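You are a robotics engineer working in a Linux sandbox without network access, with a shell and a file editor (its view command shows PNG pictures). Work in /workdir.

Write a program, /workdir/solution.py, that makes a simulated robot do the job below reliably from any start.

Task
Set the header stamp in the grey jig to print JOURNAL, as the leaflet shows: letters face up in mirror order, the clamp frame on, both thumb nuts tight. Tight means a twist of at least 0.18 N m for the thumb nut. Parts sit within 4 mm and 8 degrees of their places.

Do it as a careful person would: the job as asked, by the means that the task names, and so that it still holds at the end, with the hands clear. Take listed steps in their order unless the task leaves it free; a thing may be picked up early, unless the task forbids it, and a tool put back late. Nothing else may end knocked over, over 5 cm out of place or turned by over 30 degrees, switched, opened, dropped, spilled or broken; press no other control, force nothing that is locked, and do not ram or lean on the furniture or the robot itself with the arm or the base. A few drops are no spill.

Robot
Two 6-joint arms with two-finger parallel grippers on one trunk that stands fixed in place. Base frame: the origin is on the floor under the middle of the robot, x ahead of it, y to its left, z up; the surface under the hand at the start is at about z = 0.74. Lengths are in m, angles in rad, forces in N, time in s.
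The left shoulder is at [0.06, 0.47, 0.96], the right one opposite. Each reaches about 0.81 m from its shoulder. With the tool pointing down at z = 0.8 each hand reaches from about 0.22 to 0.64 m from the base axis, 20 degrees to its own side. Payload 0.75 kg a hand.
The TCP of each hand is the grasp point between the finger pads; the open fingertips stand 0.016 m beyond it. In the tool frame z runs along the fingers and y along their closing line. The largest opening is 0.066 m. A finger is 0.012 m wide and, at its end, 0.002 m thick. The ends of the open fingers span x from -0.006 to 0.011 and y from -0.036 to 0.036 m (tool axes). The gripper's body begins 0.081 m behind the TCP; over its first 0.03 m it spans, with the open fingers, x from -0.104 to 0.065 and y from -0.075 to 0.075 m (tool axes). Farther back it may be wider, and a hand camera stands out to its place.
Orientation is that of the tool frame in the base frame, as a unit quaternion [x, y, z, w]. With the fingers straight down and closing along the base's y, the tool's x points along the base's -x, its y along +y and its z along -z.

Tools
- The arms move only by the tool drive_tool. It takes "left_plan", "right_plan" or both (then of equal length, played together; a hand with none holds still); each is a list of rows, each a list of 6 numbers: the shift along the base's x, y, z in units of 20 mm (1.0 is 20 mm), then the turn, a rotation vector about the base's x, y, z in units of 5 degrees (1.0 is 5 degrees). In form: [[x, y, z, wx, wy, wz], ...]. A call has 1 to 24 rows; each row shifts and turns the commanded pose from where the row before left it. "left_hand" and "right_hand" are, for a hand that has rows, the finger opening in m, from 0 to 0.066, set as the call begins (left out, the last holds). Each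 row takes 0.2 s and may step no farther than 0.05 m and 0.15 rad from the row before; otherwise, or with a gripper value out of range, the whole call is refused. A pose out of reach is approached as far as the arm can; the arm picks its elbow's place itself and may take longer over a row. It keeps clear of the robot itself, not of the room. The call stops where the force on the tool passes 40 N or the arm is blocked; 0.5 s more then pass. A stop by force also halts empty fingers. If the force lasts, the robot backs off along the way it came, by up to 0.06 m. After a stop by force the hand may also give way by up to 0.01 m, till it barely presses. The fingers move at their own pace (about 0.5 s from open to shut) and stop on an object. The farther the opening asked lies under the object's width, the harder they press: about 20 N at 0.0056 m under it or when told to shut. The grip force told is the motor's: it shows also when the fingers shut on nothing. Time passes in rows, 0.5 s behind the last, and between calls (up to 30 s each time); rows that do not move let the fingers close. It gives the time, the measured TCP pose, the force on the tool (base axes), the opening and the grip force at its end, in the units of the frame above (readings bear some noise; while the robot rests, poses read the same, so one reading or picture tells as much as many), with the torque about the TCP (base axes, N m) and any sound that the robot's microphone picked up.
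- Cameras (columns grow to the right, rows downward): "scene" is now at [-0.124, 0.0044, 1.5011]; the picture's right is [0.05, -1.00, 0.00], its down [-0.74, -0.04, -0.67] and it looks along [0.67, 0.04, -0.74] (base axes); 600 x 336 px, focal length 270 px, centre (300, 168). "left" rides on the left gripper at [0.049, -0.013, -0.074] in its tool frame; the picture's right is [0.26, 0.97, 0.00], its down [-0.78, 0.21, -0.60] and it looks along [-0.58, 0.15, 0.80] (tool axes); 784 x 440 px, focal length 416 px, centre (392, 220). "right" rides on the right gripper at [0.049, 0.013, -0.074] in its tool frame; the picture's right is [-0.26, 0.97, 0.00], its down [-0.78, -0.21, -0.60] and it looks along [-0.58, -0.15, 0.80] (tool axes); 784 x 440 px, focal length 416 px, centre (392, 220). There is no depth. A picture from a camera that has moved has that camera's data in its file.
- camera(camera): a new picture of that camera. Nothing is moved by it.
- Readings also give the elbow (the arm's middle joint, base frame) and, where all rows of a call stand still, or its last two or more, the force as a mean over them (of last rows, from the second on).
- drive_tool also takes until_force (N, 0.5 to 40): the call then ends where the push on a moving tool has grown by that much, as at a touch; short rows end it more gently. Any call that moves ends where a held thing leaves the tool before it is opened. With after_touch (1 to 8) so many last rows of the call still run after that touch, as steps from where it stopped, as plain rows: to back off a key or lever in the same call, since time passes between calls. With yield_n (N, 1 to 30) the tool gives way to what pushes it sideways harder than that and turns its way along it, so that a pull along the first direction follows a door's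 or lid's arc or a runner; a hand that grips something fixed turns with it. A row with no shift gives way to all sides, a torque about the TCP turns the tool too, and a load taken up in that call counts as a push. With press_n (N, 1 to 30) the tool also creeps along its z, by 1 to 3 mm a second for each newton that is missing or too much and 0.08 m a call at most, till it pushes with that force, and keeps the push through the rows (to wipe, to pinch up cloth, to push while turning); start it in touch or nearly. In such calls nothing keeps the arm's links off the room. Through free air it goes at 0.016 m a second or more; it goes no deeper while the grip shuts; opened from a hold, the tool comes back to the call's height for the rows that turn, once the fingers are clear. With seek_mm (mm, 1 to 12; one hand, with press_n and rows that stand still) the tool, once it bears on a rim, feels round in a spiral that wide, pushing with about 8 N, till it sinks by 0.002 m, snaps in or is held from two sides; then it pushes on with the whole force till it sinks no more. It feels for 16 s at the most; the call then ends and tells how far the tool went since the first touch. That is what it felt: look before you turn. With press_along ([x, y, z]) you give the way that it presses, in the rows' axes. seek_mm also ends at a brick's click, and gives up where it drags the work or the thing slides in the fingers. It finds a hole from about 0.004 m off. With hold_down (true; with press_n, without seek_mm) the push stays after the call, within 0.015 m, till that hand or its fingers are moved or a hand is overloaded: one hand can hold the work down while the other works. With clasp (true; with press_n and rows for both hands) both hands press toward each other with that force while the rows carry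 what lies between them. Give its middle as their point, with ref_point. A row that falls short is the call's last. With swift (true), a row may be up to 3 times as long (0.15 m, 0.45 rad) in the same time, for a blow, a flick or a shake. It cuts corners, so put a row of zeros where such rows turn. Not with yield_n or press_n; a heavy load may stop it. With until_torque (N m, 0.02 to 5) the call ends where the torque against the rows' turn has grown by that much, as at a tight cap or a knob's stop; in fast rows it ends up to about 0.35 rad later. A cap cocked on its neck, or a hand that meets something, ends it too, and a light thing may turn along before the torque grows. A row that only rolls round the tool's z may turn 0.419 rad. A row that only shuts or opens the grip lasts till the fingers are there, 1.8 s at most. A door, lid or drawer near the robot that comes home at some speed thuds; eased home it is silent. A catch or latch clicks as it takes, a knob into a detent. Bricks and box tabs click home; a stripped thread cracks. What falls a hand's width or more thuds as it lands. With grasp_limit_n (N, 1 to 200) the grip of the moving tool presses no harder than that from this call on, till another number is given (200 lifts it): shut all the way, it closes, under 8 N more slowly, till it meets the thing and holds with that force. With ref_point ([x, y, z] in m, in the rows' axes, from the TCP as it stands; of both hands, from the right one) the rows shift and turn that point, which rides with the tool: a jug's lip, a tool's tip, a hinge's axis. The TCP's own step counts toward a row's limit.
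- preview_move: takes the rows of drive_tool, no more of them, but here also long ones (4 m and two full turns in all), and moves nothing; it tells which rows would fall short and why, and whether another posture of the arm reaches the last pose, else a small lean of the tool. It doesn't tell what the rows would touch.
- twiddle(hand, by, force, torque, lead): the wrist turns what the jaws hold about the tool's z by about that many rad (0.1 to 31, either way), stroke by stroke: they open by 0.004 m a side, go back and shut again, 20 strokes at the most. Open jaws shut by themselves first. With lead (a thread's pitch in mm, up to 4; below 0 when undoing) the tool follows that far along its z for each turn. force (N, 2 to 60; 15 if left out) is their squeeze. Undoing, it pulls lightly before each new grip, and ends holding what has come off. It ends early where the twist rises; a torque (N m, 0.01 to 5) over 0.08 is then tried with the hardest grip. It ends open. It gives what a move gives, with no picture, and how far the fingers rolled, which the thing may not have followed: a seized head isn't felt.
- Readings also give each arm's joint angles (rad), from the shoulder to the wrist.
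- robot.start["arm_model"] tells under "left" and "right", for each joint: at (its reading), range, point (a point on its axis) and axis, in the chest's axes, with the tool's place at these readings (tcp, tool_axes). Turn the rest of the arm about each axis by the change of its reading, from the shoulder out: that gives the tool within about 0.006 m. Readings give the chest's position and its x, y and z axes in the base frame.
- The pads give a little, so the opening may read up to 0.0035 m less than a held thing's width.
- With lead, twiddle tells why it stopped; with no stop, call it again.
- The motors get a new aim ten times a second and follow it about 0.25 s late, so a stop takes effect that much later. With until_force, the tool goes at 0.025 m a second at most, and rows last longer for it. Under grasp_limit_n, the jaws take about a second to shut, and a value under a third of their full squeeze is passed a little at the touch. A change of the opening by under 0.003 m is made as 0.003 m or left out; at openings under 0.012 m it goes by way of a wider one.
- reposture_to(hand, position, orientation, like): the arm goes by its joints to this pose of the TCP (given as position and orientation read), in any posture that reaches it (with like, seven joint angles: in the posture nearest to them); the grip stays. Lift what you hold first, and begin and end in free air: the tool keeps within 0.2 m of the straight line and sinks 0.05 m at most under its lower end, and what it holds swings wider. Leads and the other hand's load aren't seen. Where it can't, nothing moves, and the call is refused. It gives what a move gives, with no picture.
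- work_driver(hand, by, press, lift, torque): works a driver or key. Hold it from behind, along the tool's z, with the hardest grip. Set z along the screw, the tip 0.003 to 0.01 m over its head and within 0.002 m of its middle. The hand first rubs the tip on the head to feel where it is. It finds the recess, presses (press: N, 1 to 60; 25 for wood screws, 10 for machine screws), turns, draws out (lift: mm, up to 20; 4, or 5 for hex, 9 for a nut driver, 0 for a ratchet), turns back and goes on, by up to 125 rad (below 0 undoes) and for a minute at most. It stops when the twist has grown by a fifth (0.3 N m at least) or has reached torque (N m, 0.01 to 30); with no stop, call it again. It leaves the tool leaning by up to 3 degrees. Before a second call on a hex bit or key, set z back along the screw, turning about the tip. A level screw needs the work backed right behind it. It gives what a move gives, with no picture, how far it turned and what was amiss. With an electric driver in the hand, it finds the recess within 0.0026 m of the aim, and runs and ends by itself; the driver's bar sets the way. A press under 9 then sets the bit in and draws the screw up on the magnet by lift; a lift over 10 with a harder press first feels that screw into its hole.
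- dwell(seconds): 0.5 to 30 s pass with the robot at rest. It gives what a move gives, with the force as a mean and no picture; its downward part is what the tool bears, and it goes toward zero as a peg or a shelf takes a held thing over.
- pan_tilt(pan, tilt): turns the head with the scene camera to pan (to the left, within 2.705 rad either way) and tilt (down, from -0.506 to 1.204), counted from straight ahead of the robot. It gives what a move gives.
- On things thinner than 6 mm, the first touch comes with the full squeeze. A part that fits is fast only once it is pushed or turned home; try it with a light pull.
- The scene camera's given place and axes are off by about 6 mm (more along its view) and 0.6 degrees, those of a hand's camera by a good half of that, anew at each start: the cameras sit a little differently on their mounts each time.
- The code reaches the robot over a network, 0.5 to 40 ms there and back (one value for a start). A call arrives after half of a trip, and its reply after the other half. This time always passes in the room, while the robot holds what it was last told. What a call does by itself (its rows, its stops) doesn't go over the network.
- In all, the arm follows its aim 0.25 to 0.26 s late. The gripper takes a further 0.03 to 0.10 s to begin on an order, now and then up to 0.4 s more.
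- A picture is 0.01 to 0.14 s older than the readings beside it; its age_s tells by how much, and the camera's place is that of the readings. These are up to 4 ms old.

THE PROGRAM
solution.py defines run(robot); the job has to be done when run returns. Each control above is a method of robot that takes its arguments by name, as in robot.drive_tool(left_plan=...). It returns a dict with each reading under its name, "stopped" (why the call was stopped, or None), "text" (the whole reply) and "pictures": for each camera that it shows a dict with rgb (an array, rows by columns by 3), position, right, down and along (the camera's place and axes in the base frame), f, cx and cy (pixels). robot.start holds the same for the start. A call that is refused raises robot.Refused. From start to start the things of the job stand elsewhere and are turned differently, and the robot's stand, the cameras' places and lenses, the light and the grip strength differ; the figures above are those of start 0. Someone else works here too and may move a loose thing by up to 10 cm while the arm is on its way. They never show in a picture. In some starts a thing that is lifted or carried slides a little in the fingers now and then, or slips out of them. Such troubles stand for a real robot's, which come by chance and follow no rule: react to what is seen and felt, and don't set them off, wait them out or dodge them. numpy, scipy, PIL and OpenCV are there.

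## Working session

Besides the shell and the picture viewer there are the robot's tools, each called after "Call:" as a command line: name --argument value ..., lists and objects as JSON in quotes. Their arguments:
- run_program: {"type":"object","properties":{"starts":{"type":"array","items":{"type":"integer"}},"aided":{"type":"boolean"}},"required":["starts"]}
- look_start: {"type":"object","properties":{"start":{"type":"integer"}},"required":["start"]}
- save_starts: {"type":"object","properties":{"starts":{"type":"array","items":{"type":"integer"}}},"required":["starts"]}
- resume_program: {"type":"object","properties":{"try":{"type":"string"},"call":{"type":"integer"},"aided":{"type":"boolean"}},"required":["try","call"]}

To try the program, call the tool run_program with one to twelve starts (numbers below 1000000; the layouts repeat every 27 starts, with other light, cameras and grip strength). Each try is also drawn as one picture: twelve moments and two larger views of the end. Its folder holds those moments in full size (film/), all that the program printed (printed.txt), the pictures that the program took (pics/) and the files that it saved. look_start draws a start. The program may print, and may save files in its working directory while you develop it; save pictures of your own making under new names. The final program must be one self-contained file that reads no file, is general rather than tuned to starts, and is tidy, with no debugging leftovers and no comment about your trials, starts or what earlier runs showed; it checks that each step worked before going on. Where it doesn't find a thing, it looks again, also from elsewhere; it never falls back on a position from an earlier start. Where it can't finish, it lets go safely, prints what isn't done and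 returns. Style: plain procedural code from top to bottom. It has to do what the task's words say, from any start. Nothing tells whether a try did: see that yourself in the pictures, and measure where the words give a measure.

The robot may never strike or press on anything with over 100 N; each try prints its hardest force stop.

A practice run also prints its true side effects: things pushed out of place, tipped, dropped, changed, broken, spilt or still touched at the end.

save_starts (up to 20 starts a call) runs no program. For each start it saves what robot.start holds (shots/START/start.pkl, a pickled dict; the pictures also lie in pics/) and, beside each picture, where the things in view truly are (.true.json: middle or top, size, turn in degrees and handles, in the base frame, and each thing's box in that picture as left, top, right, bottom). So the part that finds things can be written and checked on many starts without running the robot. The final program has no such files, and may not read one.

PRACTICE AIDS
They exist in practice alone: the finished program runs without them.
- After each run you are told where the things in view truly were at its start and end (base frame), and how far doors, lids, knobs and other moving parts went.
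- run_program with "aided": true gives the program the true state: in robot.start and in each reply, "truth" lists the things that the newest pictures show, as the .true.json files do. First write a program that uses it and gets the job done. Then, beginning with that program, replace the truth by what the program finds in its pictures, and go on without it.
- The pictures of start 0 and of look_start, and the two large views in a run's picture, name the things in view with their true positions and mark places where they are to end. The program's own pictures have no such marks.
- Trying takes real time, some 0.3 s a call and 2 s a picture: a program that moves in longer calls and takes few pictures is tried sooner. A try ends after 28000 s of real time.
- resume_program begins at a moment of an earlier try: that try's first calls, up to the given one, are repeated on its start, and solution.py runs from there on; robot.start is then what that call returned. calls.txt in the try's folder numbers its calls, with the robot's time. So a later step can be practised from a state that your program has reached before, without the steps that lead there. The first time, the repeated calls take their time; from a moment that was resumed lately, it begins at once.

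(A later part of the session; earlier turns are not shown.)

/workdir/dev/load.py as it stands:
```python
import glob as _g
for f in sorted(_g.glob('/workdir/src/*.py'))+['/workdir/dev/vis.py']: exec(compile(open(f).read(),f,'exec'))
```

Call:
run_program --starts '[297,298,299,300,301,302,303,304,305,306,307,308]' --aided false

```text
start 297: the program ran to its end; ended at 867 s after 491 calls; force stops 0; side effects: none; picture: runs/041_start297/film.png
truly, at the start (base frame, m): letter block middle [0.38, 0.144, 0.76], turned -86.0 degrees; letter block middle [0.395, -0.24, 0.76], turned -94.0 degrees; letter block middle [0.461, -0.245, 0.76], turned -94.0 degrees; letter block middle [0.391, -0.29, 0.76], turned -94.0 degrees; letter block middle [0.446, 0.148, 0.76], turned -86.0 degrees; letter block middle [0.377, 0.194, 0.76], turned -86.0 degrees; letter block middle [0.443, 0.198, 0.76], turned -86.0 degrees; clamp frame middle [0.584, -0.006, 0.758], turned -90.0 degrees; thumb nut middle [0.606, 0.241, 0.746], turned 144.0 degrees; thumb nut middle [0.385, -0.163, 0.746], turned -84.0 degrees; teal type tray middle [0.412, 0.171, 0.745], turned -86.0 degrees; header stamp block middle [0.465, -0.03, 0.772], turned -90.0 degrees; blue type tray middle [0.426, -0.267, 0.745], turned -94.0 degrees
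truly, at the end (base frame, m): letter block middle [0.465, -0.08, 0.786], turned -90.0 degrees; letter block middle [0.465, -0.065, 0.786], turned -90.0 degrees; letter block middle [0.465, -0.048, 0.786], turned -90.0 degrees; letter block middle [0.465, -0.032, 0.786], turned -90.0 degrees; letter block middle [0.465, -0.015, 0.786], turned -90.0 degrees; letter block middle [0.465, 0.002, 0.786], turned -90.0 degrees; letter block middle [0.465, 0.018, 0.786], turned -90.0 degrees; clamp frame middle [0.465, -0.03, 0.782], turned -90.0 degrees; thumb nut middle [0.465, -0.121, 0.792], turned -97.0 degrees; thumb nut middle [0.465, 0.063, 0.792], turned -92.0 degrees; fountain pen cap middle [0.428, -0.52, 0.777], turned -90.0 degrees; nib section middle [0.485, -0.52, 0.784], turned 90.0 degrees; fountain pen cap middle [0.428, -0.565, 0.777], turned -90.0 degrees; blue type tray middle [0.426, -0.267, 0.745], turned -95.0 degrees; nib section middle [0.485, -0.565, 0.784], turned 90.0 degrees; nib holder middle [0.455, -0.565, 0.767], turned -90.0 degrees
JOURNAL is set, the frame is on and both nuts are tight.

start 298: the program ran to its end; ended at 761 s after 442 calls; force stops 0; side effects: none; picture: runs/041_start298/film.png
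truly, at the start (base frame, m): letter block middle [0.488, 0.257, 0.76], turned -97.0 degrees; letter block middle [0.375, -0.215, 0.76], turned -103.0 degrees; letter block middle [0.439, -0.23, 0.76], turned -103.0 degrees; letter block middle [0.363, -0.264, 0.76], turned -103.0 degrees; letter block middle [0.554, 0.248, 0.76], turned -97.0 degrees; letter block middle [0.495, 0.306, 0.76], turned -97.0 degrees; letter block middle [0.56, 0.298, 0.76], turned -97.0 degrees; clamp frame middle [0.551, 0.005, 0.758], turned -98.0 degrees; thumb nut middle [0.651, 0.177, 0.746], turned 109.0 degrees; thumb nut middle [0.638, -0.131, 0.746], turned 76.0 degrees; header stamp block middle [0.465, 0.02, 0.772], turned -90.0 degrees; blue type tray middle [0.401, -0.247, 0.745], turned -103.0 degrees; frame rest middle [0.551, 0.005, 0.747], turned -98.0 degrees; teal type tray middle [0.524, 0.277, 0.745], turned -97.0 degrees
truly, at the end (base frame, m): letter block middle [0.465, -0.015, 0.786], turned -90.0 degrees; letter block middle [0.465, 0.002, 0.786], turned -90.0 degrees; letter block middle [0.464, 0.019, 0.786], turned -89.0 degrees; letter block middle [0.465, 0.035, 0.786], turned -90.0 degrees; letter block middle [0.464, 0.052, 0.786], turned -89.0 degrees; letter block middle [0.465, 0.069, 0.786], turned -91.0 degrees; clamp frame middle [0.465, 0.02, 0.782], turned -90.0 degrees; thumb nut middle [0.465, -0.072, 0.792], turned 41.0 degrees; thumb nut middle [0.465, 0.112, 0.792], turned 100.0 degrees; fountain pen cap middle [0.428, -0.47, 0.777], turned -90.0 degrees; fountain pen cap middle [0.428, -0.515, 0.777], turned -90.0 degrees; nib section middle [0.485, -0.47, 0.784], turned 90.0 degrees; nib section middle [0.485, -0.515, 0.784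], turned 90.0 degrees; fountain pen cap middle [0.428, -0.56, 0.777], turned -90.0 degrees; nib holder middle [0.455, -0.515, 0.767], turned -90.0 degrees; blue type tray middle [0.401, -0.247, 0.745], turned -103.0 degrees
JOURNAL is set, the frame is on and both nuts are tight.

start 299: the program ran to its end; ended at 906 s after 518 calls; force stops 0; side effects: none; picture: runs/041_start299/film.png
truly, at the start (base frame, m): letter block middle [0.516, 0.21, 0.76], turned -71.0 degrees; letter block middle [0.516, -0.272, 0.76], turned -105.0 degrees; letter block middle [0.58, -0.288, 0.76], turned -105.0 degrees; letter block middle [0.504, -0.32, 0.76], turned -105.0 degrees; letter block middle [0.578, 0.232, 0.76], turned -71.0 degrees; letter block middle [0.499, 0.257, 0.76], turned -71.0 degrees; letter block middle [0.562, 0.279, 0.76], turned -71.0 degrees; clamp frame middle [0.615, -0.02, 0.758], turned -79.0 degrees; thumb nut middle [0.662, 0.248, 0.746], turned -87.0 degrees; thumb nut middle [0.435, -0.07, 0.746], turned -176.0 degrees; teal type tray middle [0.539, 0.244, 0.745], turned -71.0 degrees; header stamp block middle [0.515, -0.03, 0.772], turned -90.0 degrees; frame rest middle [0.615, -0.02, 0.747], turned -79.0 degrees
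truly, at the end (base frame, m): letter block middle [0.515, -0.081, 0.786], turned -90.0 degrees; letter block middle [0.515, -0.066, 0.786], turned -90.0 degrees; letter block middle [0.515, -0.048, 0.786], turned -90.0 degrees; letter block middle [0.515, -0.032, 0.786], turned -90.0 degrees; letter block middle [0.515, -0.016, 0.786], turned -90.0 degrees; letter block middle [0.515, 0.002, 0.786], turned -90.0 degrees; letter block middle [0.515, 0.017, 0.786], turned -90.0 degrees; clamp frame middle [0.515, -0.03, 0.782], turned -90.0 degrees; thumb nut middle [0.515, -0.122, 0.792], turned -44.0 degrees; thumb nut middle [0.515, 0.062, 0.792], turned 157.0 degrees; fountain pen cap middle [0.478, -0.52, 0.777], turned -90.0 degrees; fountain pen cap middle [0.478, -0.565, 0.777], turned -90.0 degrees; nib section middle [0.535, -0.52, 0.784], turned 90.0 degrees; nib section middle [0.535, -0.565, 0.784], turned 90.0 degrees; nib holder middle [0.505, -0.565, 0.767], turned -90.0 degrees; blue type tray middle [0.542, -0.304, 0.745], turned -105.0 degrees
JOURNAL is set, the frame is on and both nuts are tight.

start 300: the program ran to its end; ended at 1089 s after 594 calls; force stops 0; side effects: none; picture: runs/041_start300/film.png
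truly, at the start (base frame, m): letter block middle [0.314, 0.302, 0.76], turned -105.0 degrees; letter block middle [0.488, -0.124, 0.76], turned -85.0 degrees; letter block middle [0.554, -0.118, 0.76], turned -85.0 degrees; letter block middle [0.492, -0.174, 0.76], turned -85.0 degrees; letter block middle [0.377, 0.285, 0.76], turned -105.0 degrees; letter block middle [0.326, 0.35, 0.76], turned -105.0 degrees; letter block middle [0.39, 0.334, 0.76], turned -105.0 degrees; clamp frame middle [0.555, 0.076, 0.758], turned -94.0 degrees; thumb nut middle [0.629, 0.072, 0.746], turned -112.0 degrees; thumb nut middle [0.366, 0.014, 0.746], turned 40.0 degrees; header stamp block middle [0.465, 0.07, 0.772], turned -90.0 degrees; teal type tray middle [0.352, 0.318, 0.745], turned -105.0 degrees; blue type tray middle [0.523, -0.146, 0.745], turned -85.0 degrees; frame rest middle [0.555, 0.076, 0.747], turned -94.0 degrees; fountain pen cap middle [0.428, -0.42, 0.777], turned -90.0 degrees; nib section middle [0.485, -0.42, 0.784], turned 90.0 degrees
truly, at the end (base frame, m): letter block middle [0.464, 0.02, 0.786], turned -90.0 degrees; letter block middle [0.465, 0.035, 0.786], turned -90.0 degrees; letter block middle [0.464, 0.052, 0.786], turned -90.0 degrees; letter block middle [0.464, 0.069, 0.786], turned -89.0 degrees; letter block middle [0.464, 0.085, 0.786], turned -89.0 degrees; letter block middle [0.464, 0.103, 0.786], turned -89.0 degrees; letter block middle [0.464, 0.119, 0.786], turned -89.0 degrees; clamp frame middle [0.464, 0.071, 0.782], turned -90.0 degrees; thumb nut middle [0.465, -0.021, 0.792], turned -158.0 degrees; thumb nut middle [0.464, 0.163, 0.792], turned 180.0 degrees; fountain pen cap middle [0.428, -0.42, 0.777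], turned -90.0 degrees; fountain pen cap middle [0.428, -0.465, 0.777], turned -90.0 degrees; teal type tray middle [0.352, 0.318, 0.745], turned -105.0 degrees; nib section middle [0.485, -0.42, 0.784], turned 90.0 degrees; fountain pen cap middle [0.428, -0.51, 0.777], turned -90.0 degrees; nib section middle [0.485, -0.465, 0.784], turned 90.0 degrees
JOURNAL is set, the frame is on and both nuts are tight.

start 301: the program ran to its end; ended at 946 s after 512 calls; force stops 0; side effects: none; picture: runs/041_start301/film.png
truly, at the start (base frame, m): letter block middle [0.375, 0.237, 0.76], turned -104.0 degrees; letter block middle [0.401, -0.205, 0.76], turned -75.0 degrees; letter block middle [0.464, -0.187, 0.76], turned -75.0 degrees; letter block middle [0.414, -0.253, 0.76], turned -75.0 degrees; letter block middle [0.439, 0.221, 0.76], turned -104.0 degrees; letter block middle [0.387, 0.285, 0.76], turned -104.0 degrees; letter block middle [0.451, 0.27, 0.76], turned -104.0 degrees; clamp frame middle [0.57, 0.02, 0.758], turned -90.0 degrees; thumb nut middle [0.386, 0.069, 0.746], turned -141.0 degrees; thumb nut middle [0.67, -0.172, 0.746], turned 131.0 degrees; header stamp block middle [0.465, 0.02, 0.772], turned -90.0 degrees; blue type tray middle [0.439, -0.22, 0.745], turned -75.0 degrees; frame rest middle [0.57, 0.02, 0.747], turned -90.0 degrees; teal type tray middle [0.413, 0.253, 0.745], turned -104.0 degrees; fountain pen cap middle [0.428, -0.47, 0.777], turned -90.0 degrees
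truly, at the end (base frame, m): letter block middle [0.464, -0.03, 0.786], turned -90.0 degrees; letter block middle [0.464, -0.015, 0.786], turned -90.0 degrees; letter block middle [0.464, 0.002, 0.786], turned -90.0 degrees; letter block middle [0.464, 0.018, 0.786], turned -90.0 degrees; letter block middle [0.464, 0.035, 0.786], turned -90.0 degrees; letter block middle [0.464, 0.052, 0.786], turned -90.0 degrees; letter block middle [0.464, 0.068, 0.786], turned -90.0 degrees; clamp frame middle [0.465, 0.02, 0.782], turned -89.0 degrees; thumb nut middle [0.465, -0.072, 0.792], turned -180.0 degrees; thumb nut middle [0.465, 0.112, 0.792], turned 135.0 degrees; fountain pen cap middle [0.428, -0.47, 0.777], turned -90.0 degrees; fountain pen cap middle [0.428, -0.515, 0.777], turned -90.0 degrees; nib section middle [0.485, -0.47, 0.784], turned 90.0 degrees; nib section middle [0.485, -0.515, 0.784], turned 90.0 degrees; fountain pen cap middle [0.428, -0.56, 0.777], turned -90.0 degrees; nib holder middle [0.455, -0.515, 0.767], turned -90.0 degrees
JOURNAL is set, the frame is on and both nuts are tight.

start 302: the program ran to its end; ended at 385 s after 186 calls; force stops 0; side effects: none; picture: runs/041_start302/film.png
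truly, at the start (base frame, m): letter block middle [0.349, 0.315, 0.76], turned -70.0 degrees; letter block middle [0.458, -0.13, 0.76], turned -94.0 degrees; letter block middle [0.524, -0.135, 0.76], turned -94.0 degrees; letter block middle [0.454, -0.18, 0.76], turned -94.0 degrees; letter block middle [0.411, 0.337, 0.76], turned -70.0 degrees; letter block middle [0.332, 0.362, 0.76], turned -70.0 degrees; letter block middle [0.394, 0.384, 0.76], turned -70.0 degrees; clamp frame middle [0.555, 0.113, 0.758], turned -91.0 degrees; thumb nut middle [0.374, 0.092, 0.746], turned 177.0 degrees; thumb nut middle [0.618, -0.062, 0.746], turned -117.0 degrees; marble pen stand middle [0.475, -0.64, 0.764], turned -90.0 degrees; fountain pen cap middle [0.428, -0.46, 0.777], turned -90.0 degrees; nib section middle [0.485, -0.46, 0.784], turned 90.0 degrees; fountain pen cap middle [0.428, -0.415, 0.777], turned -90.0 degrees; nib section middle [0.485, -0.415, 0.784], turned 90.0 degrees; nib holder middle [0.455, -0.415, 0.767], turned -90.0 degrees
truly, at the end (base frame, m): letter block middle [0.349, 0.315, 0.76], turned -70.0 degrees; letter block middle [0.458, -0.13, 0.76], turned -94.0 degrees; letter block middle [0.524, -0.135, 0.76], turned -94.0 degrees; letter block middle [0.454, -0.18, 0.76], turned -94.0 degrees; letter block middle [0.411, 0.337, 0.76], turned -70.0 degrees; letter block middle [0.332, 0.362, 0.76], turned -70.0 degrees; letter block middle [0.394, 0.384, 0.76], turned -70.0 degrees; clamp frame middle [0.555, 0.113, 0.758], turned -91.0 degrees; thumb nut middle [0.374, 0.092, 0.746], turned 177.0 degrees; thumb nut middle [0.618, -0.062, 0.746], turned -117.0 degrees; fountain pen cap middle [0.428, -0.415, 0.777], turned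 -90.0 degrees; fountain pen cap middle [0.428, -0.37, 0.777], turned -90.0 degrees; fountain pen cap middle [0.428, -0.46, 0.777], turned -90.0 degrees; teal type tray middle [0.372, 0.349, 0.745], turned -70.0 degrees; nib section middle [0.485, -0.415, 0.784], turned 90.0 degrees; nib section middle [0.485, -0.37, 0.784], turned 90.0 degrees
Not done: J, O, U, R, N, A, L, frame, first nut, second nut

start 303: the program ran to its end; ended at 830 s after 477 calls; force stops 0; side effects: none; picture: runs/041_start303/film.png
truly, at the start (base frame, m): letter block middle [0.447, 0.274, 0.76], turned -94.0 degrees; letter block middle [0.466, -0.181, 0.76], turned -83.0 degrees; letter block middle [0.532, -0.173, 0.76], turned -83.0 degrees; letter block middle [0.472, -0.231, 0.76], turned -83.0 degrees; letter block middle [0.513, 0.27, 0.76], turned -94.0 degrees; letter block middle [0.45, 0.324, 0.76], turned -94.0 degrees; letter block middle [0.516, 0.32, 0.76], turned -94.0 degrees; clamp frame middle [0.544, 0.041, 0.758], turned -89.0 degrees; thumb nut middle [0.65, 0.261, 0.746], turned 170.0 degrees; thumb nut middle [0.648, 0.186, 0.746], turned -3.0 degrees; header stamp block middle [0.465, 0.02, 0.772], turned -90.0 degrees; frame rest middle [0.544, 0.041, 0.747], turned -89.0 degrees; blue type tray middle [0.502, -0.202, 0.745], turned -83.0 degrees; teal type tray middle [0.481, 0.297, 0.745], turned -94.0 degrees
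truly, at the end (base frame, m): letter block middle [0.465, -0.015, 0.786], turned -90.0 degrees; letter block middle [0.465, 0.002, 0.786], turned -90.0 degrees; letter block middle [0.465, 0.018, 0.786], turned -90.0 degrees; letter block middle [0.465, 0.035, 0.786], turned -90.0 degrees; letter block middle [0.465, 0.052, 0.786], turned -90.0 degrees; letter block middle [0.465, 0.068, 0.786], turned -91.0 degrees; clamp frame middle [0.465, 0.019, 0.782], turned -90.0 degrees; thumb nut middle [0.465, -0.072, 0.792], turned 71.0 degrees; thumb nut middle [0.465, 0.112, 0.792], turned -31.0 degrees; fountain pen cap middle [0.428, -0.47, 0.777], turned -90.0 degrees; fountain pen cap middle [0.428, -0.515, 0.777], turned -90.0 degrees; nib section middle [0.485, -0.47, 0.784], turned 90.0 degrees; fountain pen cap middle [0.428, -0.56, 0.777], turned -90.0 degrees; nib section middle [0.485, -0.515, 0.784], turned 90.0 degrees; nib holder middle [0.455, -0.515, 0.767], turned -90.0 degrees; nib section middle [0.485, -0.56, 0.784], turned 90.0 degrees
JOURNAL is set, the frame is on and both nuts are tight.

start 304: the program ran to its end; ended at 915 s after 507 calls; force stops 0; side effects: none; picture: runs/041_start304/film.png
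truly, at the start (base frame, m): letter block middle [0.338, 0.256, 0.76], turned -104.0 degrees; letter block middle [0.369, -0.183, 0.76], turned -91.0 degrees; letter block middle [0.435, -0.184, 0.76], turned -91.0 degrees; letter block middle [0.368, -0.233, 0.76], turned -91.0 degrees; letter block middle [0.402, 0.24, 0.76], turned -104.0 degrees; letter block middle [0.351, 0.305, 0.76], turned -104.0 degrees; letter block middle [0.415, 0.288, 0.76], turned -104.0 degrees; clamp frame middle [0.565, -0.005, 0.758], turned -90.0 degrees; thumb nut middle [0.61, 0.214, 0.746], turned -172.0 degrees; thumb nut middle [0.549, -0.287, 0.746], turned -35.0 degrees; teal type tray middle [0.376, 0.272, 0.745], turned -104.0 degrees; header stamp block middle [0.465, 0.02, 0.772], turned -90.0 degrees; blue type tray middle [0.402, -0.208, 0.745], turned -91.0 degrees; frame rest middle [0.565, -0.005, 0.747], turned -90.0 degrees
truly, at the end (base frame, m): letter block middle [0.465, -0.03, 0.786], turned -90.0 degrees; letter block middle [0.465, -0.015, 0.786], turned -90.0 degrees; letter block middle [0.465, 0.003, 0.786], turned -90.0 degrees; letter block middle [0.465, 0.019, 0.786], turned -90.0 degrees; letter block middle [0.465, 0.053, 0.786], turned -90.0 degrees; letter block middle [0.465, 0.069, 0.786], turned -90.0 degrees; clamp frame middle [0.465, 0.019, 0.782], turned -90.0 degrees; thumb nut middle [0.465, -0.072, 0.792], turned 54.0 degrees; thumb nut middle [0.465, 0.112, 0.792], turned 137.0 degrees; fountain pen cap middle [0.428, -0.47, 0.777], turned -90.0 degrees; fountain pen cap middle [0.428, -0.515, 0.777], turned -90.0 degrees; nib section middle [0.485, -0.47, 0.784], turned 90.0 degrees; teal type tray middle [0.376, 0.272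, 0.745], turned -104.0 degrees; nib section middle [0.485, -0.515, 0.784], turned 90.0 degrees; fountain pen cap middle [0.428, -0.56, 0.777], turned -90.0 degrees; nib holder middle [0.455, -0.515, 0.767], turned -90.0 degrees
JOURNAL is set, the frame is on and both nuts are tight.

start 305: the program ran to its end; ended at 831 s after 471 calls; force stops 0; side effects: none; picture: runs/041_start305/film.png
truly, at the start (base frame, m): letter block middle [0.348, 0.269, 0.76], turned -112.0 degrees; letter block middle [0.376, -0.2, 0.76], turned -82.0 degrees; letter block middle [0.441, -0.191, 0.76], turned -82.0 degrees; letter block middle [0.383, -0.249, 0.76], turned -82.0 degrees; letter block middle [0.409, 0.244, 0.76], turned -112.0 degrees; letter block middle [0.366, 0.315, 0.76], turned -112.0 degrees; letter block middle [0.428, 0.29, 0.76], turned -112.0 degrees; clamp frame middle [0.554, 0.011, 0.758], turned -88.0 degrees; thumb nut middle [0.346, 0.071, 0.746], turned -61.0 degrees; thumb nut middle [0.39, -0.019, 0.746], turned 24.0 degrees; teal type tray middle [0.388, 0.279, 0.745], turned -112.0 degrees; header stamp block middle [0.465, 0.02, 0.772], turned -90.0 degrees; blue type tray middle [0.412, -0.22, 0.745], turned -82.0 degrees; frame rest middle [0.554, 0.011, 0.747], turned -88.0 degrees
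truly, at the end (base frame, m): letter block middle [0.465, -0.031, 0.786], turned -90.0 degrees; letter block middle [0.465, -0.016, 0.786], turned -90.0 degrees; letter block middle [0.465, 0.002, 0.786], turned -90.0 degrees; letter block middle [0.465, 0.018, 0.786], turned -90.0 degrees; letter block middle [0.465, 0.035, 0.786], turned -90.0 degrees; letter block middle [0.465, 0.052, 0.786], turned -90.0 degrees; letter block middle [0.465, 0.069, 0.786], turned -90.0 degrees; clamp frame middle [0.465, 0.02, 0.782], turned -90.0 degrees; thumb nut middle [0.465, -0.072, 0.792], turned 152.0 degrees; thumb nut middle [0.465, 0.112, 0.792], turned -4.0 degrees; fountain pen cap middle [0.428, -0.47, 0.777], turned -90.0 degrees; fountain pen cap middle [0.428, -0.515, 0.777], turned -90.0 degrees; nib section middle [0.485, -0.47, 0.784], turned 90.0 degrees; teal type tray middle [0.388, 0.279, 0.745], turned -112.0 degrees; nib section middle [0.485, -0.515, 0.784], turned 90.0 degrees; fountain pen cap middle [0.428, -0.56, 0.777], turned -90.0 degrees
JOURNAL is set, the frame is on and both nuts are tight.

start 306: the program ran to its end; ended at 1102 s after 602 calls; force stops 0; side effects: none; picture: runs/041_start306/film.png
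truly, at the start (base frame, m): letter block middle [0.493, 0.182, 0.76], turned -80.0 degrees; letter block middle [0.466, -0.248, 0.76], turned -87.0 degrees; letter block middle [0.532, -0.244, 0.76], turned -87.0 degrees; letter block middle [0.469, -0.298, 0.76], turned -87.0 degrees; letter block middle [0.558, 0.194, 0.76], turned -80.0 degrees; letter block middle [0.484, 0.231, 0.76], turned -80.0 degrees; letter block middle [0.549, 0.243, 0.76], turned -80.0 degrees; clamp frame middle [0.61, -0.023, 0.758], turned -83.0 degrees; thumb nut middle [0.647, 0.208, 0.746], turned -46.0 degrees; thumb nut middle [0.697, -0.153, 0.746], turned -58.0 degrees; teal type tray middle [0.521, 0.212, 0.745], turned -80.0 degrees; header stamp block middle [0.515, -0.03, 0.772], turned -90.0 degrees; blue type tray middle [0.501, -0.271, 0.745], turned -87.0 degrees
truly, at the end (base frame, m): letter block middle [0.516, -0.014, 0.786], turned -91.0 degrees; letter block middle [0.516, 0.003, 0.786], turned -90.0 degrees; letter block middle [0.515, 0.019, 0.786], turned -90.0 degrees; clamp frame middle [0.515, -0.03, 0.782], turned -90.0 degrees; thumb nut middle [0.515, -0.122, 0.792], turned -78.0 degrees; thumb nut middle [0.515, 0.062, 0.792], turned -62.0 degrees; fountain pen cap middle [0.478, -0.52, 0.777], turned -90.0 degrees; fountain pen cap middle [0.478, -0.565, 0.777], turned -90.0 degrees; nib section middle [0.535, -0.52, 0.784], turned 90.0 degrees; blue type tray middle [0.501, -0.271, 0.745], turned -87.0 degrees; nib section middle [0.535, -0.565, 0.784], turned 90.0 degrees; nib holder middle [0.505, -0.565, 0.767], turned -90.0 degrees; nib section middle [0.535, -0.61, 0.784], turned 90.0 degrees; teal type tray middle [0.521, 0.212, 0.745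], turned -80.0 degrees
JOURNAL is set, the frame is on and both nuts are tight.

start 307: the program ran to its end; ended at 878 s after 496 calls; force stops 0; side effects: none; picture: runs/041_start307/film.png
truly, at the start (base frame, m): letter block middle [0.419, 0.194, 0.76], turned -91.0 degrees; letter block middle [0.539, -0.186, 0.76], turned -88.0 degrees; letter block middle [0.605, -0.183, 0.76], turned -88.0 degrees; letter block middle [0.541, -0.235, 0.76], turned -88.0 degrees; letter block middle [0.485, 0.194, 0.76], turned -91.0 degrees; letter block middle [0.419, 0.244, 0.76], turned -91.0 degrees; letter block middle [0.485, 0.244, 0.76], turned -91.0 degrees; clamp frame middle [0.596, 0.009, 0.758], turned -101.0 degrees; thumb nut middle [0.597, 0.194, 0.746], turned 107.0 degrees; thumb nut middle [0.259, -0.09, 0.746], turned -151.0 degrees; fountain pen cap middle [0.428, -0.56, 0.777], turned -90.0 degrees; nib section middle [0.485, -0.56, 0.784], turned 90.0 degrees; fountain pen cap middle [0.428, -0.515, 0.777], turned -90.0 degrees; nib section middle [0.485, -0.515, 0.784], turned 90.0 degrees; marble pen stand middle [0.475, -0.74, 0.764], turned -90.0 degrees; teal type tray middle [0.452, 0.219, 0.745], turned -91.0 degrees
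truly, at the end (base frame, m): letter block middle [0.465, -0.031, 0.786], turned -90.0 degrees; letter block middle [0.465, -0.016, 0.786], turned -90.0 degrees; letter block middle [0.465, 0.002, 0.786], turned -90.0 degrees; letter block middle [0.465, 0.018, 0.786], turned -89.0 degrees; letter block middle [0.465, 0.035, 0.786], turned -90.0 degrees; letter block middle [0.465, 0.052, 0.786], turned -89.0 degrees; letter block middle [0.465, 0.068, 0.786], turned -89.0 degrees; clamp frame middle [0.465, 0.02, 0.782], turned -90.0 degrees; thumb nut middle [0.465, -0.072, 0.792], turned 89.0 degrees; thumb nut middle [0.465, 0.112, 0.792], turned -8.0 degrees; fountain pen cap middle [0.428, -0.47, 0.777], turned -90.0 degrees; fountain pen cap middle [0.428, -0.515, 0.777], turned -90.0 degrees; nib section middle [0.485, -0.47, 0.784], turned 90.0 degrees; fountain pen cap middle [0.428, -0.56, 0.777], turned -90.0 degrees; nib section middle [0.485, -0.515, 0.784], turned 90.0 degrees; nib holder middle [0.455, -0.515, 0.767], turned -90.0 degrees
JOURNAL is set, the frame is on and both nuts are tight.

start 308: the program ran to its end; ended at 862 s after 511 calls; force stops 0; side effects: none; picture: runs/041_start308/film.png
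truly, at the start (base frame, m): letter block middle [0.345, 0.34, 0.76], turned -116.0 degrees; letter block middle [0.385, -0.136, 0.76], turned -76.0 degrees; letter block middle [0.45, -0.12, 0.76], turned -76.0 degrees; letter block middle [0.398, -0.184, 0.76], turned -76.0 degrees; letter block middle [0.404, 0.311, 0.76], turned -116.0 degrees; letter block middle [0.367, 0.385, 0.76], turned -116.0 degrees; letter block middle [0.426, 0.356, 0.76], turned -116.0 degrees; clamp frame middle [0.556, 0.113, 0.758], turned -101.0 degrees; thumb nut middle [0.552, 0.395, 0.746], turned 89.0 degrees; thumb nut middle [0.616, -0.05, 0.746], turned -77.0 degrees; header stamp block middle [0.465, 0.12, 0.772], turned -90.0 degrees; blue type tray middle [0.424, -0.152, 0.745], turned -76.0 degrees; teal type tray middle [0.386, 0.348, 0.745], turned -116.0 degrees; frame rest middle [0.556, 0.113, 0.747], turned -101.0 degrees
truly, at the end (base frame, m): letter block middle [0.465, 0.069, 0.786], turned -90.0 degrees; letter block middle [0.464, 0.085, 0.786], turned -90.0 degrees; letter block middle [0.464, 0.102, 0.786], turned -90.0 degrees; letter block middle [0.465, 0.118, 0.786], turned -90.0 degrees; letter block middle [0.465, 0.135, 0.786], turned -90.0 degrees; letter block middle [0.465, 0.152, 0.786], turned -90.0 degrees; letter block middle [0.465, 0.169, 0.786], turned -90.0 degrees; clamp frame middle [0.464, 0.12, 0.782], turned -90.0 degrees; thumb nut middle [0.465, 0.028, 0.792], turned 126.0 degrees; thumb nut middle [0.465, 0.212, 0.792], turned 66.0 degrees; fountain pen cap middle [0.428, -0.415, 0.777], turned -90.0 degrees; fountain pen cap middle [0.428, -0.37, 0.777], turned -90.0 degrees; fountain pen cap middle [0.428, -0.46, 0.777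], turned -90.0 degrees; teal type tray middle [0.386, 0.348, 0.745], turned -116.0 degrees; nib section middle [0.485, -0.415, 0.784], turned 90.0 degrees; nib section middle [0.485, -0.37, 0.784], turned 90.0 degrees
JOURNAL is set, the frame is on and both nuts are tight.
```

View /workdir/runs/041_start302/film.png

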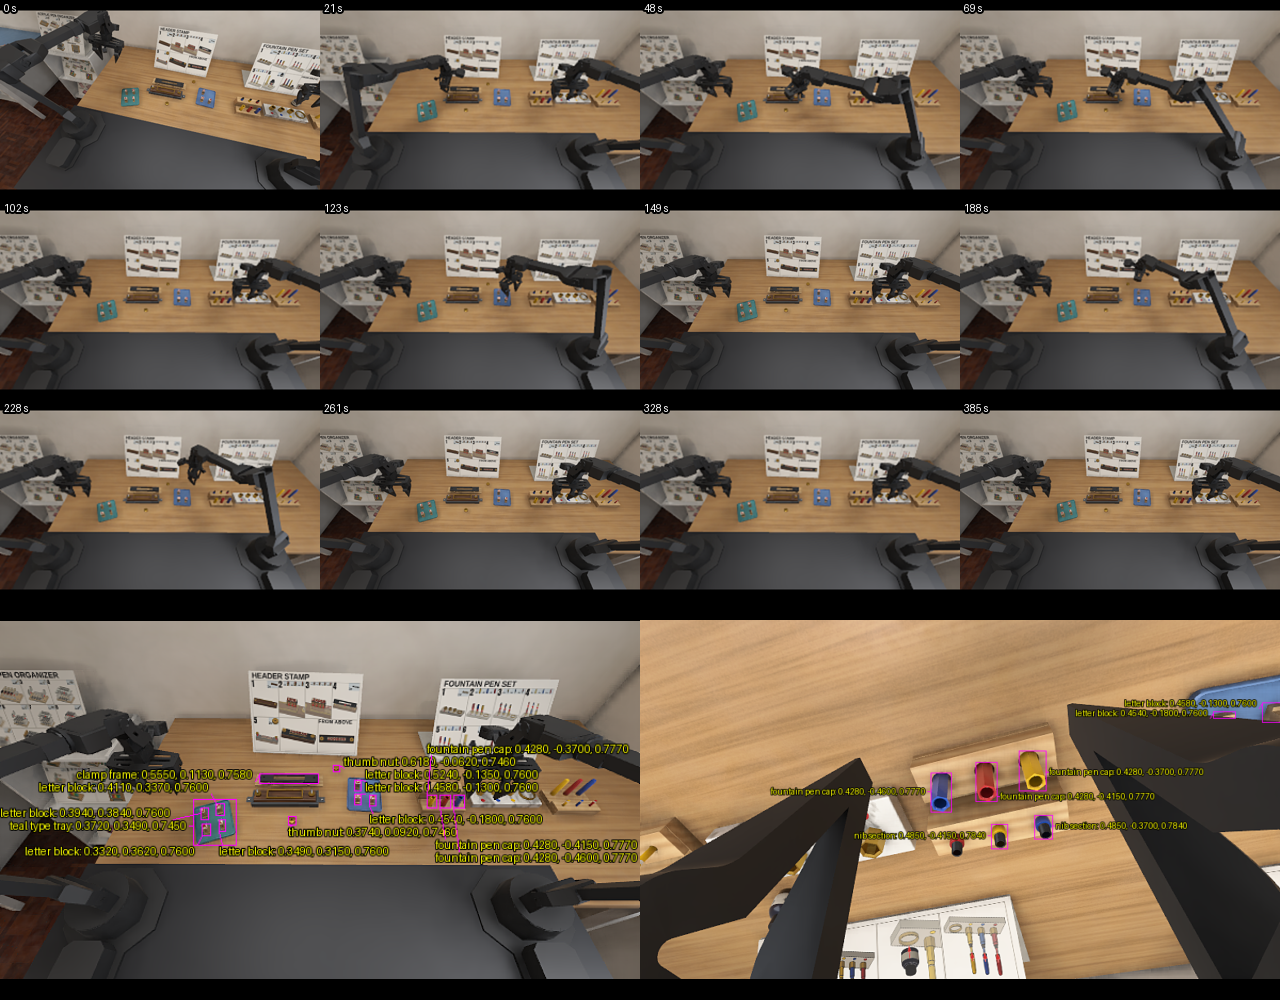

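```bash
cd /workdir && cp solution.py solution_041.py; ls runs/041_start302 runs/041_start302/pics | head -120; cut -c1-110 runs/041_start302/calls.txt | head -70; cat dev/m.py; cat dev/replay.py
```

```text
runs/041_start302:
calls.txt
film
film.png
pics
printed.txt
solution.py

runs/041_start302/pics:
000_left.json
000_left.png
000_right.json
000_right.png
000_scene.json
000_scene.png
005_scene.json
005_scene.png
008_left.json
008_left.png
010_left.json
010_left.png
013_left.json
013_left.png
017_left.json
017_left.png
021_left.json
021_left.png
024_left.json
024_left.png
028_right.json
028_right.png
030_right.json
030_right.png
033_right.json
033_right.png
037_right.json
037_right.png
041_right.json
041_right.png
043_right.json
043_right.png
047_scene.json
047_scene.png
050_left.json
050_left.png
054_scene.json
054_scene.png
056_left.json
056_left.png
059_left.json
059_left.png
061_left.json
061_left.png
064_left.json
064_left.png
068_right.json
068_right.png
071_right.json
071_right.png
073_right.json
073_right.png
075_right.json
075_right.png
079_left.json
079_left.png
083_scene.json
083_scene.png
085_left.json
085_left.png
087_left.json
087_left.png
090_left.json
090_left.png
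092_left.json
092_left.png
095_left.json
095_left.png
097_left.json
097_left.png
101_right.json
101_right.png
103_right.json
103_right.png
105_right.json
105_right.png
108_right.json
108_right.png
111_left.json
111_left.png
113_left.json
113_left.png
117_scene.json
117_scene.png
119_left.json
119_left.png
121_left.json
121_left.png
124_left.json
124_left.png
126_left.json
126_left.png
128_left.json
128_left.png
132_right.json
132_right.png
134_right.json
134_right.png
136_right.json
136_right.png
139_right.json
139_right.png
142_left.json
142_left.png
144_left.json
144_left.png
147_left.json
147_left.png
150_scene.json
150_scene.png
152_left.json
1 3.0 s drive_tool
2 5.6 s drive_tool
3 6.8 s pan_tilt
4 6.8 s camera
5 12.0 s drive_tool
6 12.0 s camera
7 15.6 s drive_tool
8 15.6 s camera
9 20.6 s drive_tool
10 20.6 s camera
11 26.2 s drive_tool
12 27.9 s drive_tool
13 27.9 s camera
14 34.8 s drive_tool
15 36.5 s drive_tool
16 36.5 s camera
17 40.8 s drive_tool
18 40.8 s camera
19 44.0 s drive_tool
20 47.8 s drive_tool
21 47.8 s camera
22 51.2 s drive_tool
23 51.2 s camera
24 55.8 s drive_tool
25 55.8 s camera
26 61.8 s drive_tool
27 63.5 s drive_tool
28 63.5 s camera
29 69.1 s drive_tool
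30 70.8 s drive_tool
31 70.8 s camera
32 74.0 s drive_tool
33 74.0 s camera
34 78.3 s drive_tool
35 79.3 s pan_tilt
36 79.3 s camera
37 96.5 s drive_tool
38 96.5 s camera
39 100.7 s drive_tool
40 101.7 s pan_tilt
41 101.7 s camera
42 104.7 s drive_tool
43 104.7 s camera
44 107.6 s drive_tool
45 107.6 s camera
46 111.3 s drive_tool
47 111.3 s camera
48 115.8 s drive_tool
49 115.8 s camera
50 120.2 s drive_tool
51 123.0 s drive_tool
52 123.0 s camera
53 130.4 s drive_tool
54 130.4 s camera
55 133.3 s drive_tool
56 133.3 s camera
57 137.2 s drive_tool
58 137.2 s camera
59 141.5 s drive_tool
60 144.7 s drive_tool
61 144.7 s camera
62 148.0 s drive_tool
63 149.0 s pan_tilt
64 149.0 s camera
65 152.6 s drive_tool
66 152.6 s camera
67 155.3 s drive_tool
68 155.3 s camera
69 158.4 s drive_tool
70 158.4 s camera
import cv2,numpy as np,sys
ims=[cv2.imread(f) for f in sys.argv[1:]]
while len(ims)%2: ims.append(0*ims[0])
cv2.imwrite('v/a.png',np.vstack([np.hstack(ims[k:k+2]) for k in range(0,len(ims),2)]))
exec(open('dev/load.py').read())
import os
def replay(run,last=400,verbose=True):
    V=pickle.load(open(f'runs/{run}/views.pkl','rb'))
    S=sorted(glob.glob(f'runs/{run}/state_*.pkl'),key=lambda f:int(f.split('_')[-1][:-4]));calls=[int(f.split('_')[-1][:-4]) for f in S]
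    w=load_world(S[0]);w.sights=[];w.stamp=Bag(first=w.stamp.first,pose=w.stamp.first)
    for a in w.arms: a.errors=np.zeros(15);a.load=None
    for p in w.parts.values(): p.pose=None
    calibrate(w);out=[]
    grips={int(os.path.basename(f)[1:].split('_')[0]) for f in glob.glob(f'runs/{run}/d*_grip.jpg')}
    P=[f for f in sorted(glob.glob(f'runs/{run}/pics/*.json')) if 'scene' not in f and '/000_' not in f]
    for v,pic in zip(V,P):
        assert v.arm in pic
        if v.call>last: break
        k=[i for i,c in enumerate(calls) if c<=v.call]
        if k:
            st=pickle.load(open(S[k[-1]],'rb'))
            for n,d in st['parts'].items(): w.parts[n].pose=d['pose']
        arm=[a for a in w.arms if a.name==v.arm][0]
        d=json.load(open(pic))
        arm.q=joints(arm.shoulder,camof(d)@inv(arm.mount));arm.gap=v.gap
        arm.load=None
        if v.call in grips:
            near=NUT if 22<v.gap<27 else FRAME if v.gap>35 else LETTERS['O']
            arm.load=Bag(shape=near);T=tool_of(arm);arm.grip=inv(T)@pose(carry(T,PAD*Z)-(10 if near is NUT else 6 if near is FRAME else 25)*Z)
        view=new_view(dict(rgb=v.rgb,f=v.f,cx=v.centre[0]+.5,cy=v.centre[1]+.5),true_camera(arm,arm.q));view.free=finger_mask(view,tool_of(arm),v.gap)
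        FITS.clear();before=w.stamp.pose;t0=time.time()
        r=sight_stamp(w,arm,view)
        if FITS:
            f=FITS[-1];out.append((v.call,r,f.score,f.count))
            if verbose: print(v.call,v.arm,r,f'first {FITS[0].score:.2f} {f.score:.2f} n{f.count} fits {len(FITS)}',fmt(between(before,f.pose)),'rest',r and fmt(between(w.stamp.pose,true_camera(arm,arm.q)@w.sights[-1].pose)),f'{time.time()-t0:.1f}s',flush=True)
    print(run,w.stamp.pose[:3,3],[a.errors*np.r_[[1e3]*6,[1]*6,[1e3]*3] for a in w.arms],'misfits',np.round([s.misfit for s in w.sights]).astype(int).tolist())
    return out
FITS=[];_f=fit_edges
def fit_edges(*a):
    FITS.append(_f(*a));return FITS[-1]
if __name__=='__main__':
    for run in sys.argv[2:]: replay(run,int(sys.argv[1]))
```

```bash
cd /workdir && R=runs/041_start302/pics; python3 dev/m.py $R/028_right.png $R/030_right.png $R/033_right.png $R/037_right.png $R/041_right.png $R/043_right.png; cat dev/load.py; cat $R/028_right.json; ls $R | grep png | tr '\n' ' '
```

```text
import glob as _g
for f in sorted(_g.glob('/workdir/src/*.py'))+['/workdir/dev/vis.py']: exec(compile(open(f).read(),f,'exec'))
{"position": [0.2955, -0.0095, 0.9848], "right": [-0.5114, 0.8427, 0.1683], "down": [0.6023, 0.2118, 0.7697], "along": [0.6129, 0.495, -0.6159], "f": 415.6, "cx": 392.0, "cy": 220.0, "age_s": 0.082}000_left.png 000_right.png 000_scene.png 005_scene.png 008_left.png 010_left.png 013_left.png 017_left.png 021_left.png 024_left.png 028_right.png 030_right.png 033_right.png 037_right.png 041_right.png 043_right.png 047_scene.png 050_left.png 054_scene.png 056_left.png 059_left.png 061_left.png 064_left.png 068_right.png 071_right.png 073_right.png 075_right.png 079_left.png 083_scene.png 085_left.png 087_left.png 090_left.png 092_left.png 095_left.png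 097_left.png 101_right.png 103_right.png 105_right.png 108_right.png 111_left.png 113_left.png 117_scene.png 119_left.png 121_left.png 124_left.png 126_left.png 128_left.png 132_right.png 134_right.png 136_right.png 139_right.png 142_left.png 144_left.png 147_left.png 150_scene.png 152_left.png 154_left.png 156_left.png 159_left.png 161_left.png 163_left.png 167_right.png 169_right.png 171_right.png 173_right.png 175_right.png 178_right.png 180_right.png 182_right.png 184_right.png 186_right.png 190_left.png 192_left.png 194_left.png 196_left.png 199_left.png 201_left.png 203_left.png 205_left.png 207_left.png 210_left.png 212_left.png 214_left.png 216_left.png 219_right.png 
```

View /workdir/v/a.png

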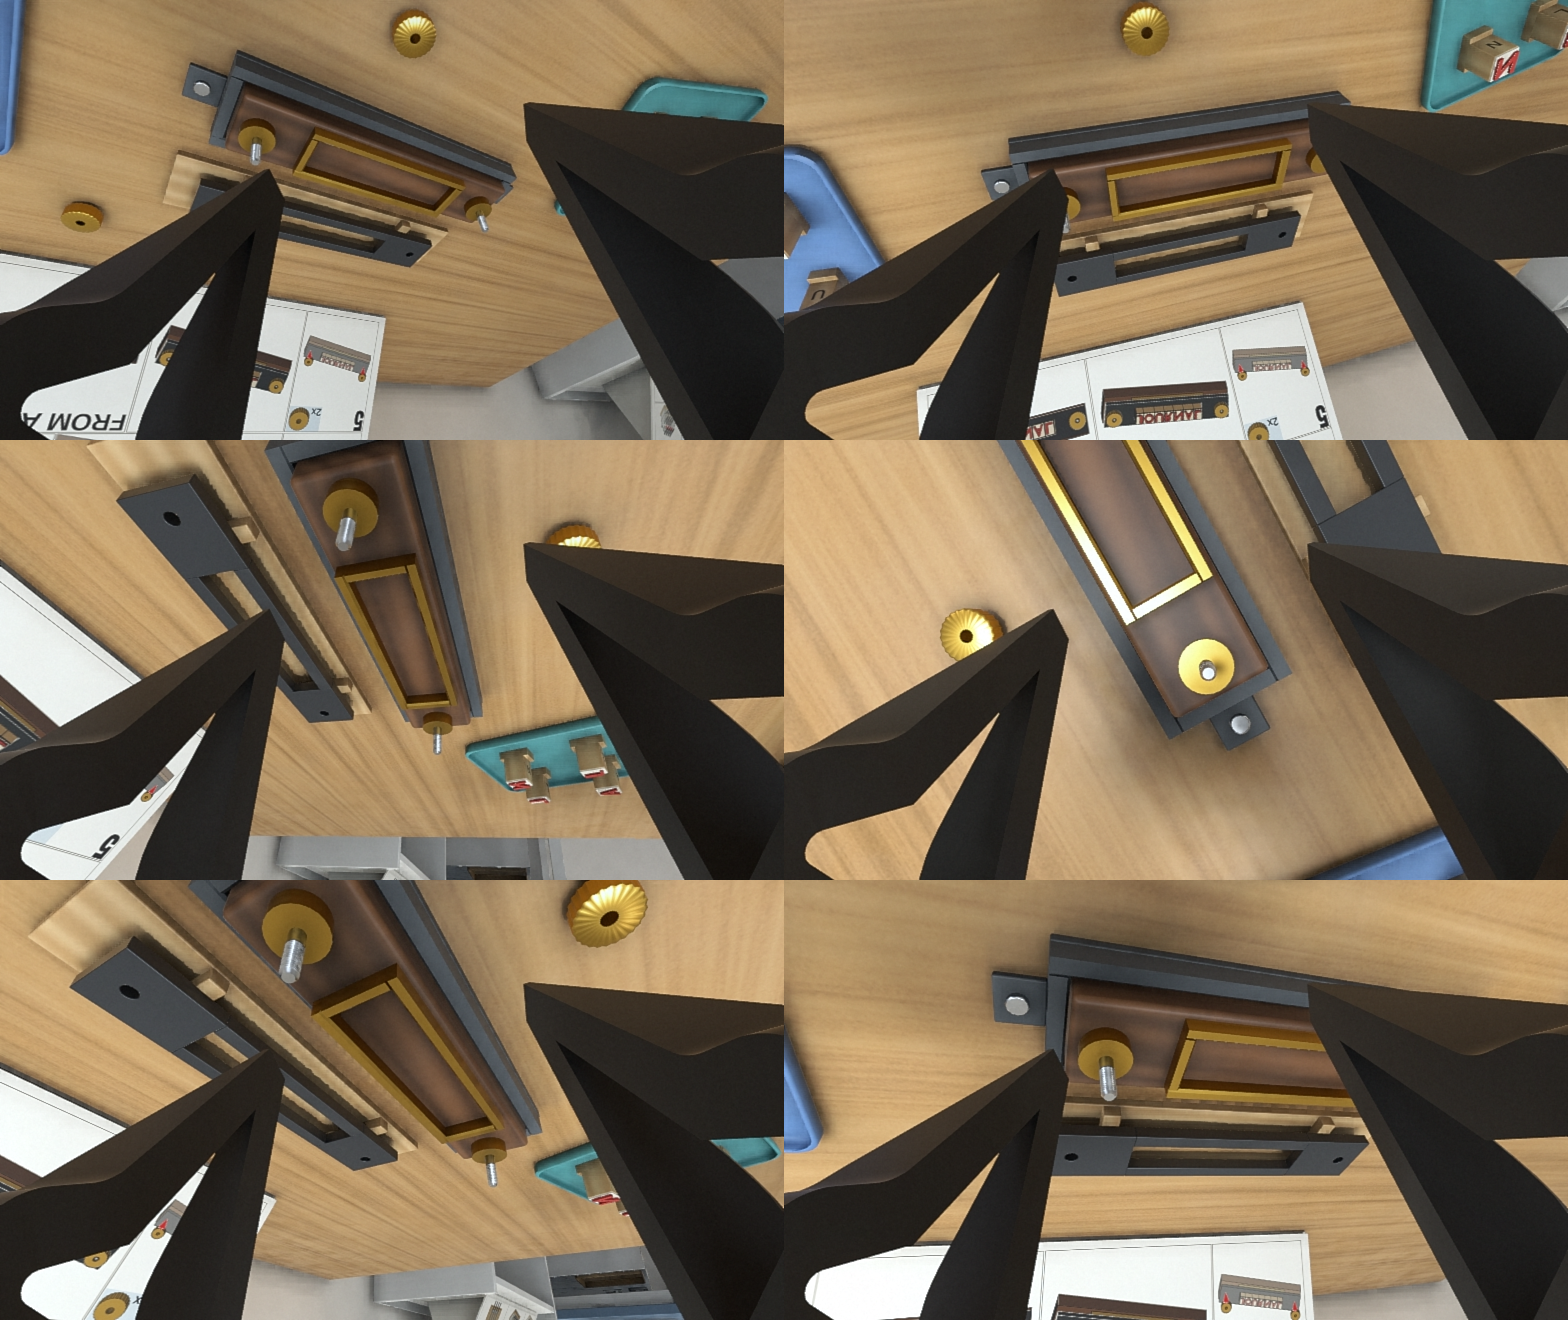

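```bash
cd /workdir && R=runs/041_start302/pics; python3 dev/m.py $R/056_left.png $R/059_left.png $R/061_left.png $R/064_left.png $R/068_right.png $R/071_right.png $R/085_left.png $R/087_left.png; cat dev/vis.py
```

```text
import json,pickle,sys,time,glob
def loadpic(f):
    d=json.load(open(f[:-4]+'.json'));d['rgb']=cv2.imread(f)[:,:,::-1];return d
def camof(d): return pose(np.array(d['position'])*1000,Rotation.from_matrix(np.array([d['right'],d['down'],d['along']]).T).as_matrix())
def draw(view,items,sc=1,crop=None,others=()):
    im=cv2.resize(np.ascontiguousarray(view.rgb[:,:,::-1]).astype(np.uint8),None,fx=sc,fy=sc,interpolation=cv2.INTER_CUBIC)
    cs,_=cv2.findContours((~view.free).astype(np.uint8),cv2.RETR_LIST,cv2.CHAIN_APPROX_SIMPLE);cv2.polylines(im,[c*sc for c in cs],True,(255,0,255),1)
    for k,(sh,T) in enumerate(items):
        P,_=seen_edges(view,sh,T,[i for j,i in enumerate(items) if j!=k])
        for u in (project(view,carry(T,P))+.5)*sc-.5: cv2.circle(im,tuple(int(x) for x in np.round(u*16)),14,[(0,255,0),(255,255,0),(0,255,255)][k%3],-1,cv2.LINE_AA,4)
    if crop is not None: im=im[crop[1]*sc:crop[3]*sc,crop[0]*sc:crop[2]*sc]
    return im
def sheet(ims,cols,out):
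    h=max(i.shape[0] for i in ims);w=max(i.shape[1] for i in ims);M=np.zeros((-(-len(ims)//cols)*h,cols*w,3),np.uint8)
    for k,i in enumerate(ims): M[k//cols*h:k//cols*h+i.shape[0],k%cols*w:k%cols*w+i.shape[1]]=i
    cv2.imwrite(out,M)
np.set_printoptions(precision=2,suppress=True,linewidth=200)
def fmt(s): return np.round(np.r_[s[:3],np.degrees(s[3:])],2)
def load_world(f):
    s=pickle.load(open(f,'rb'));w=Bag(parts=new_parts(),**{k:s[k] for k in ('stamp','sights','arms','doubt')},rests=[(REST,T) for T in s['rests']],mirages=[])
    w.bare=np.unpackbits(s['bare'])[:GROUND[...,0].size].reshape(GROUND.shape[:2])>0
    for n,d in s['parts'].items(): vars(w.parts[n]).update(d)
    return w
def mkview(v):
    view=new_view(dict(rgb=v.rgb,f=v.f,cx=v.centre[0]+.5,cy=v.centre[1]+.5),v.cam);view.free=finger_mask(view,v.tool,v.gap);return view
```

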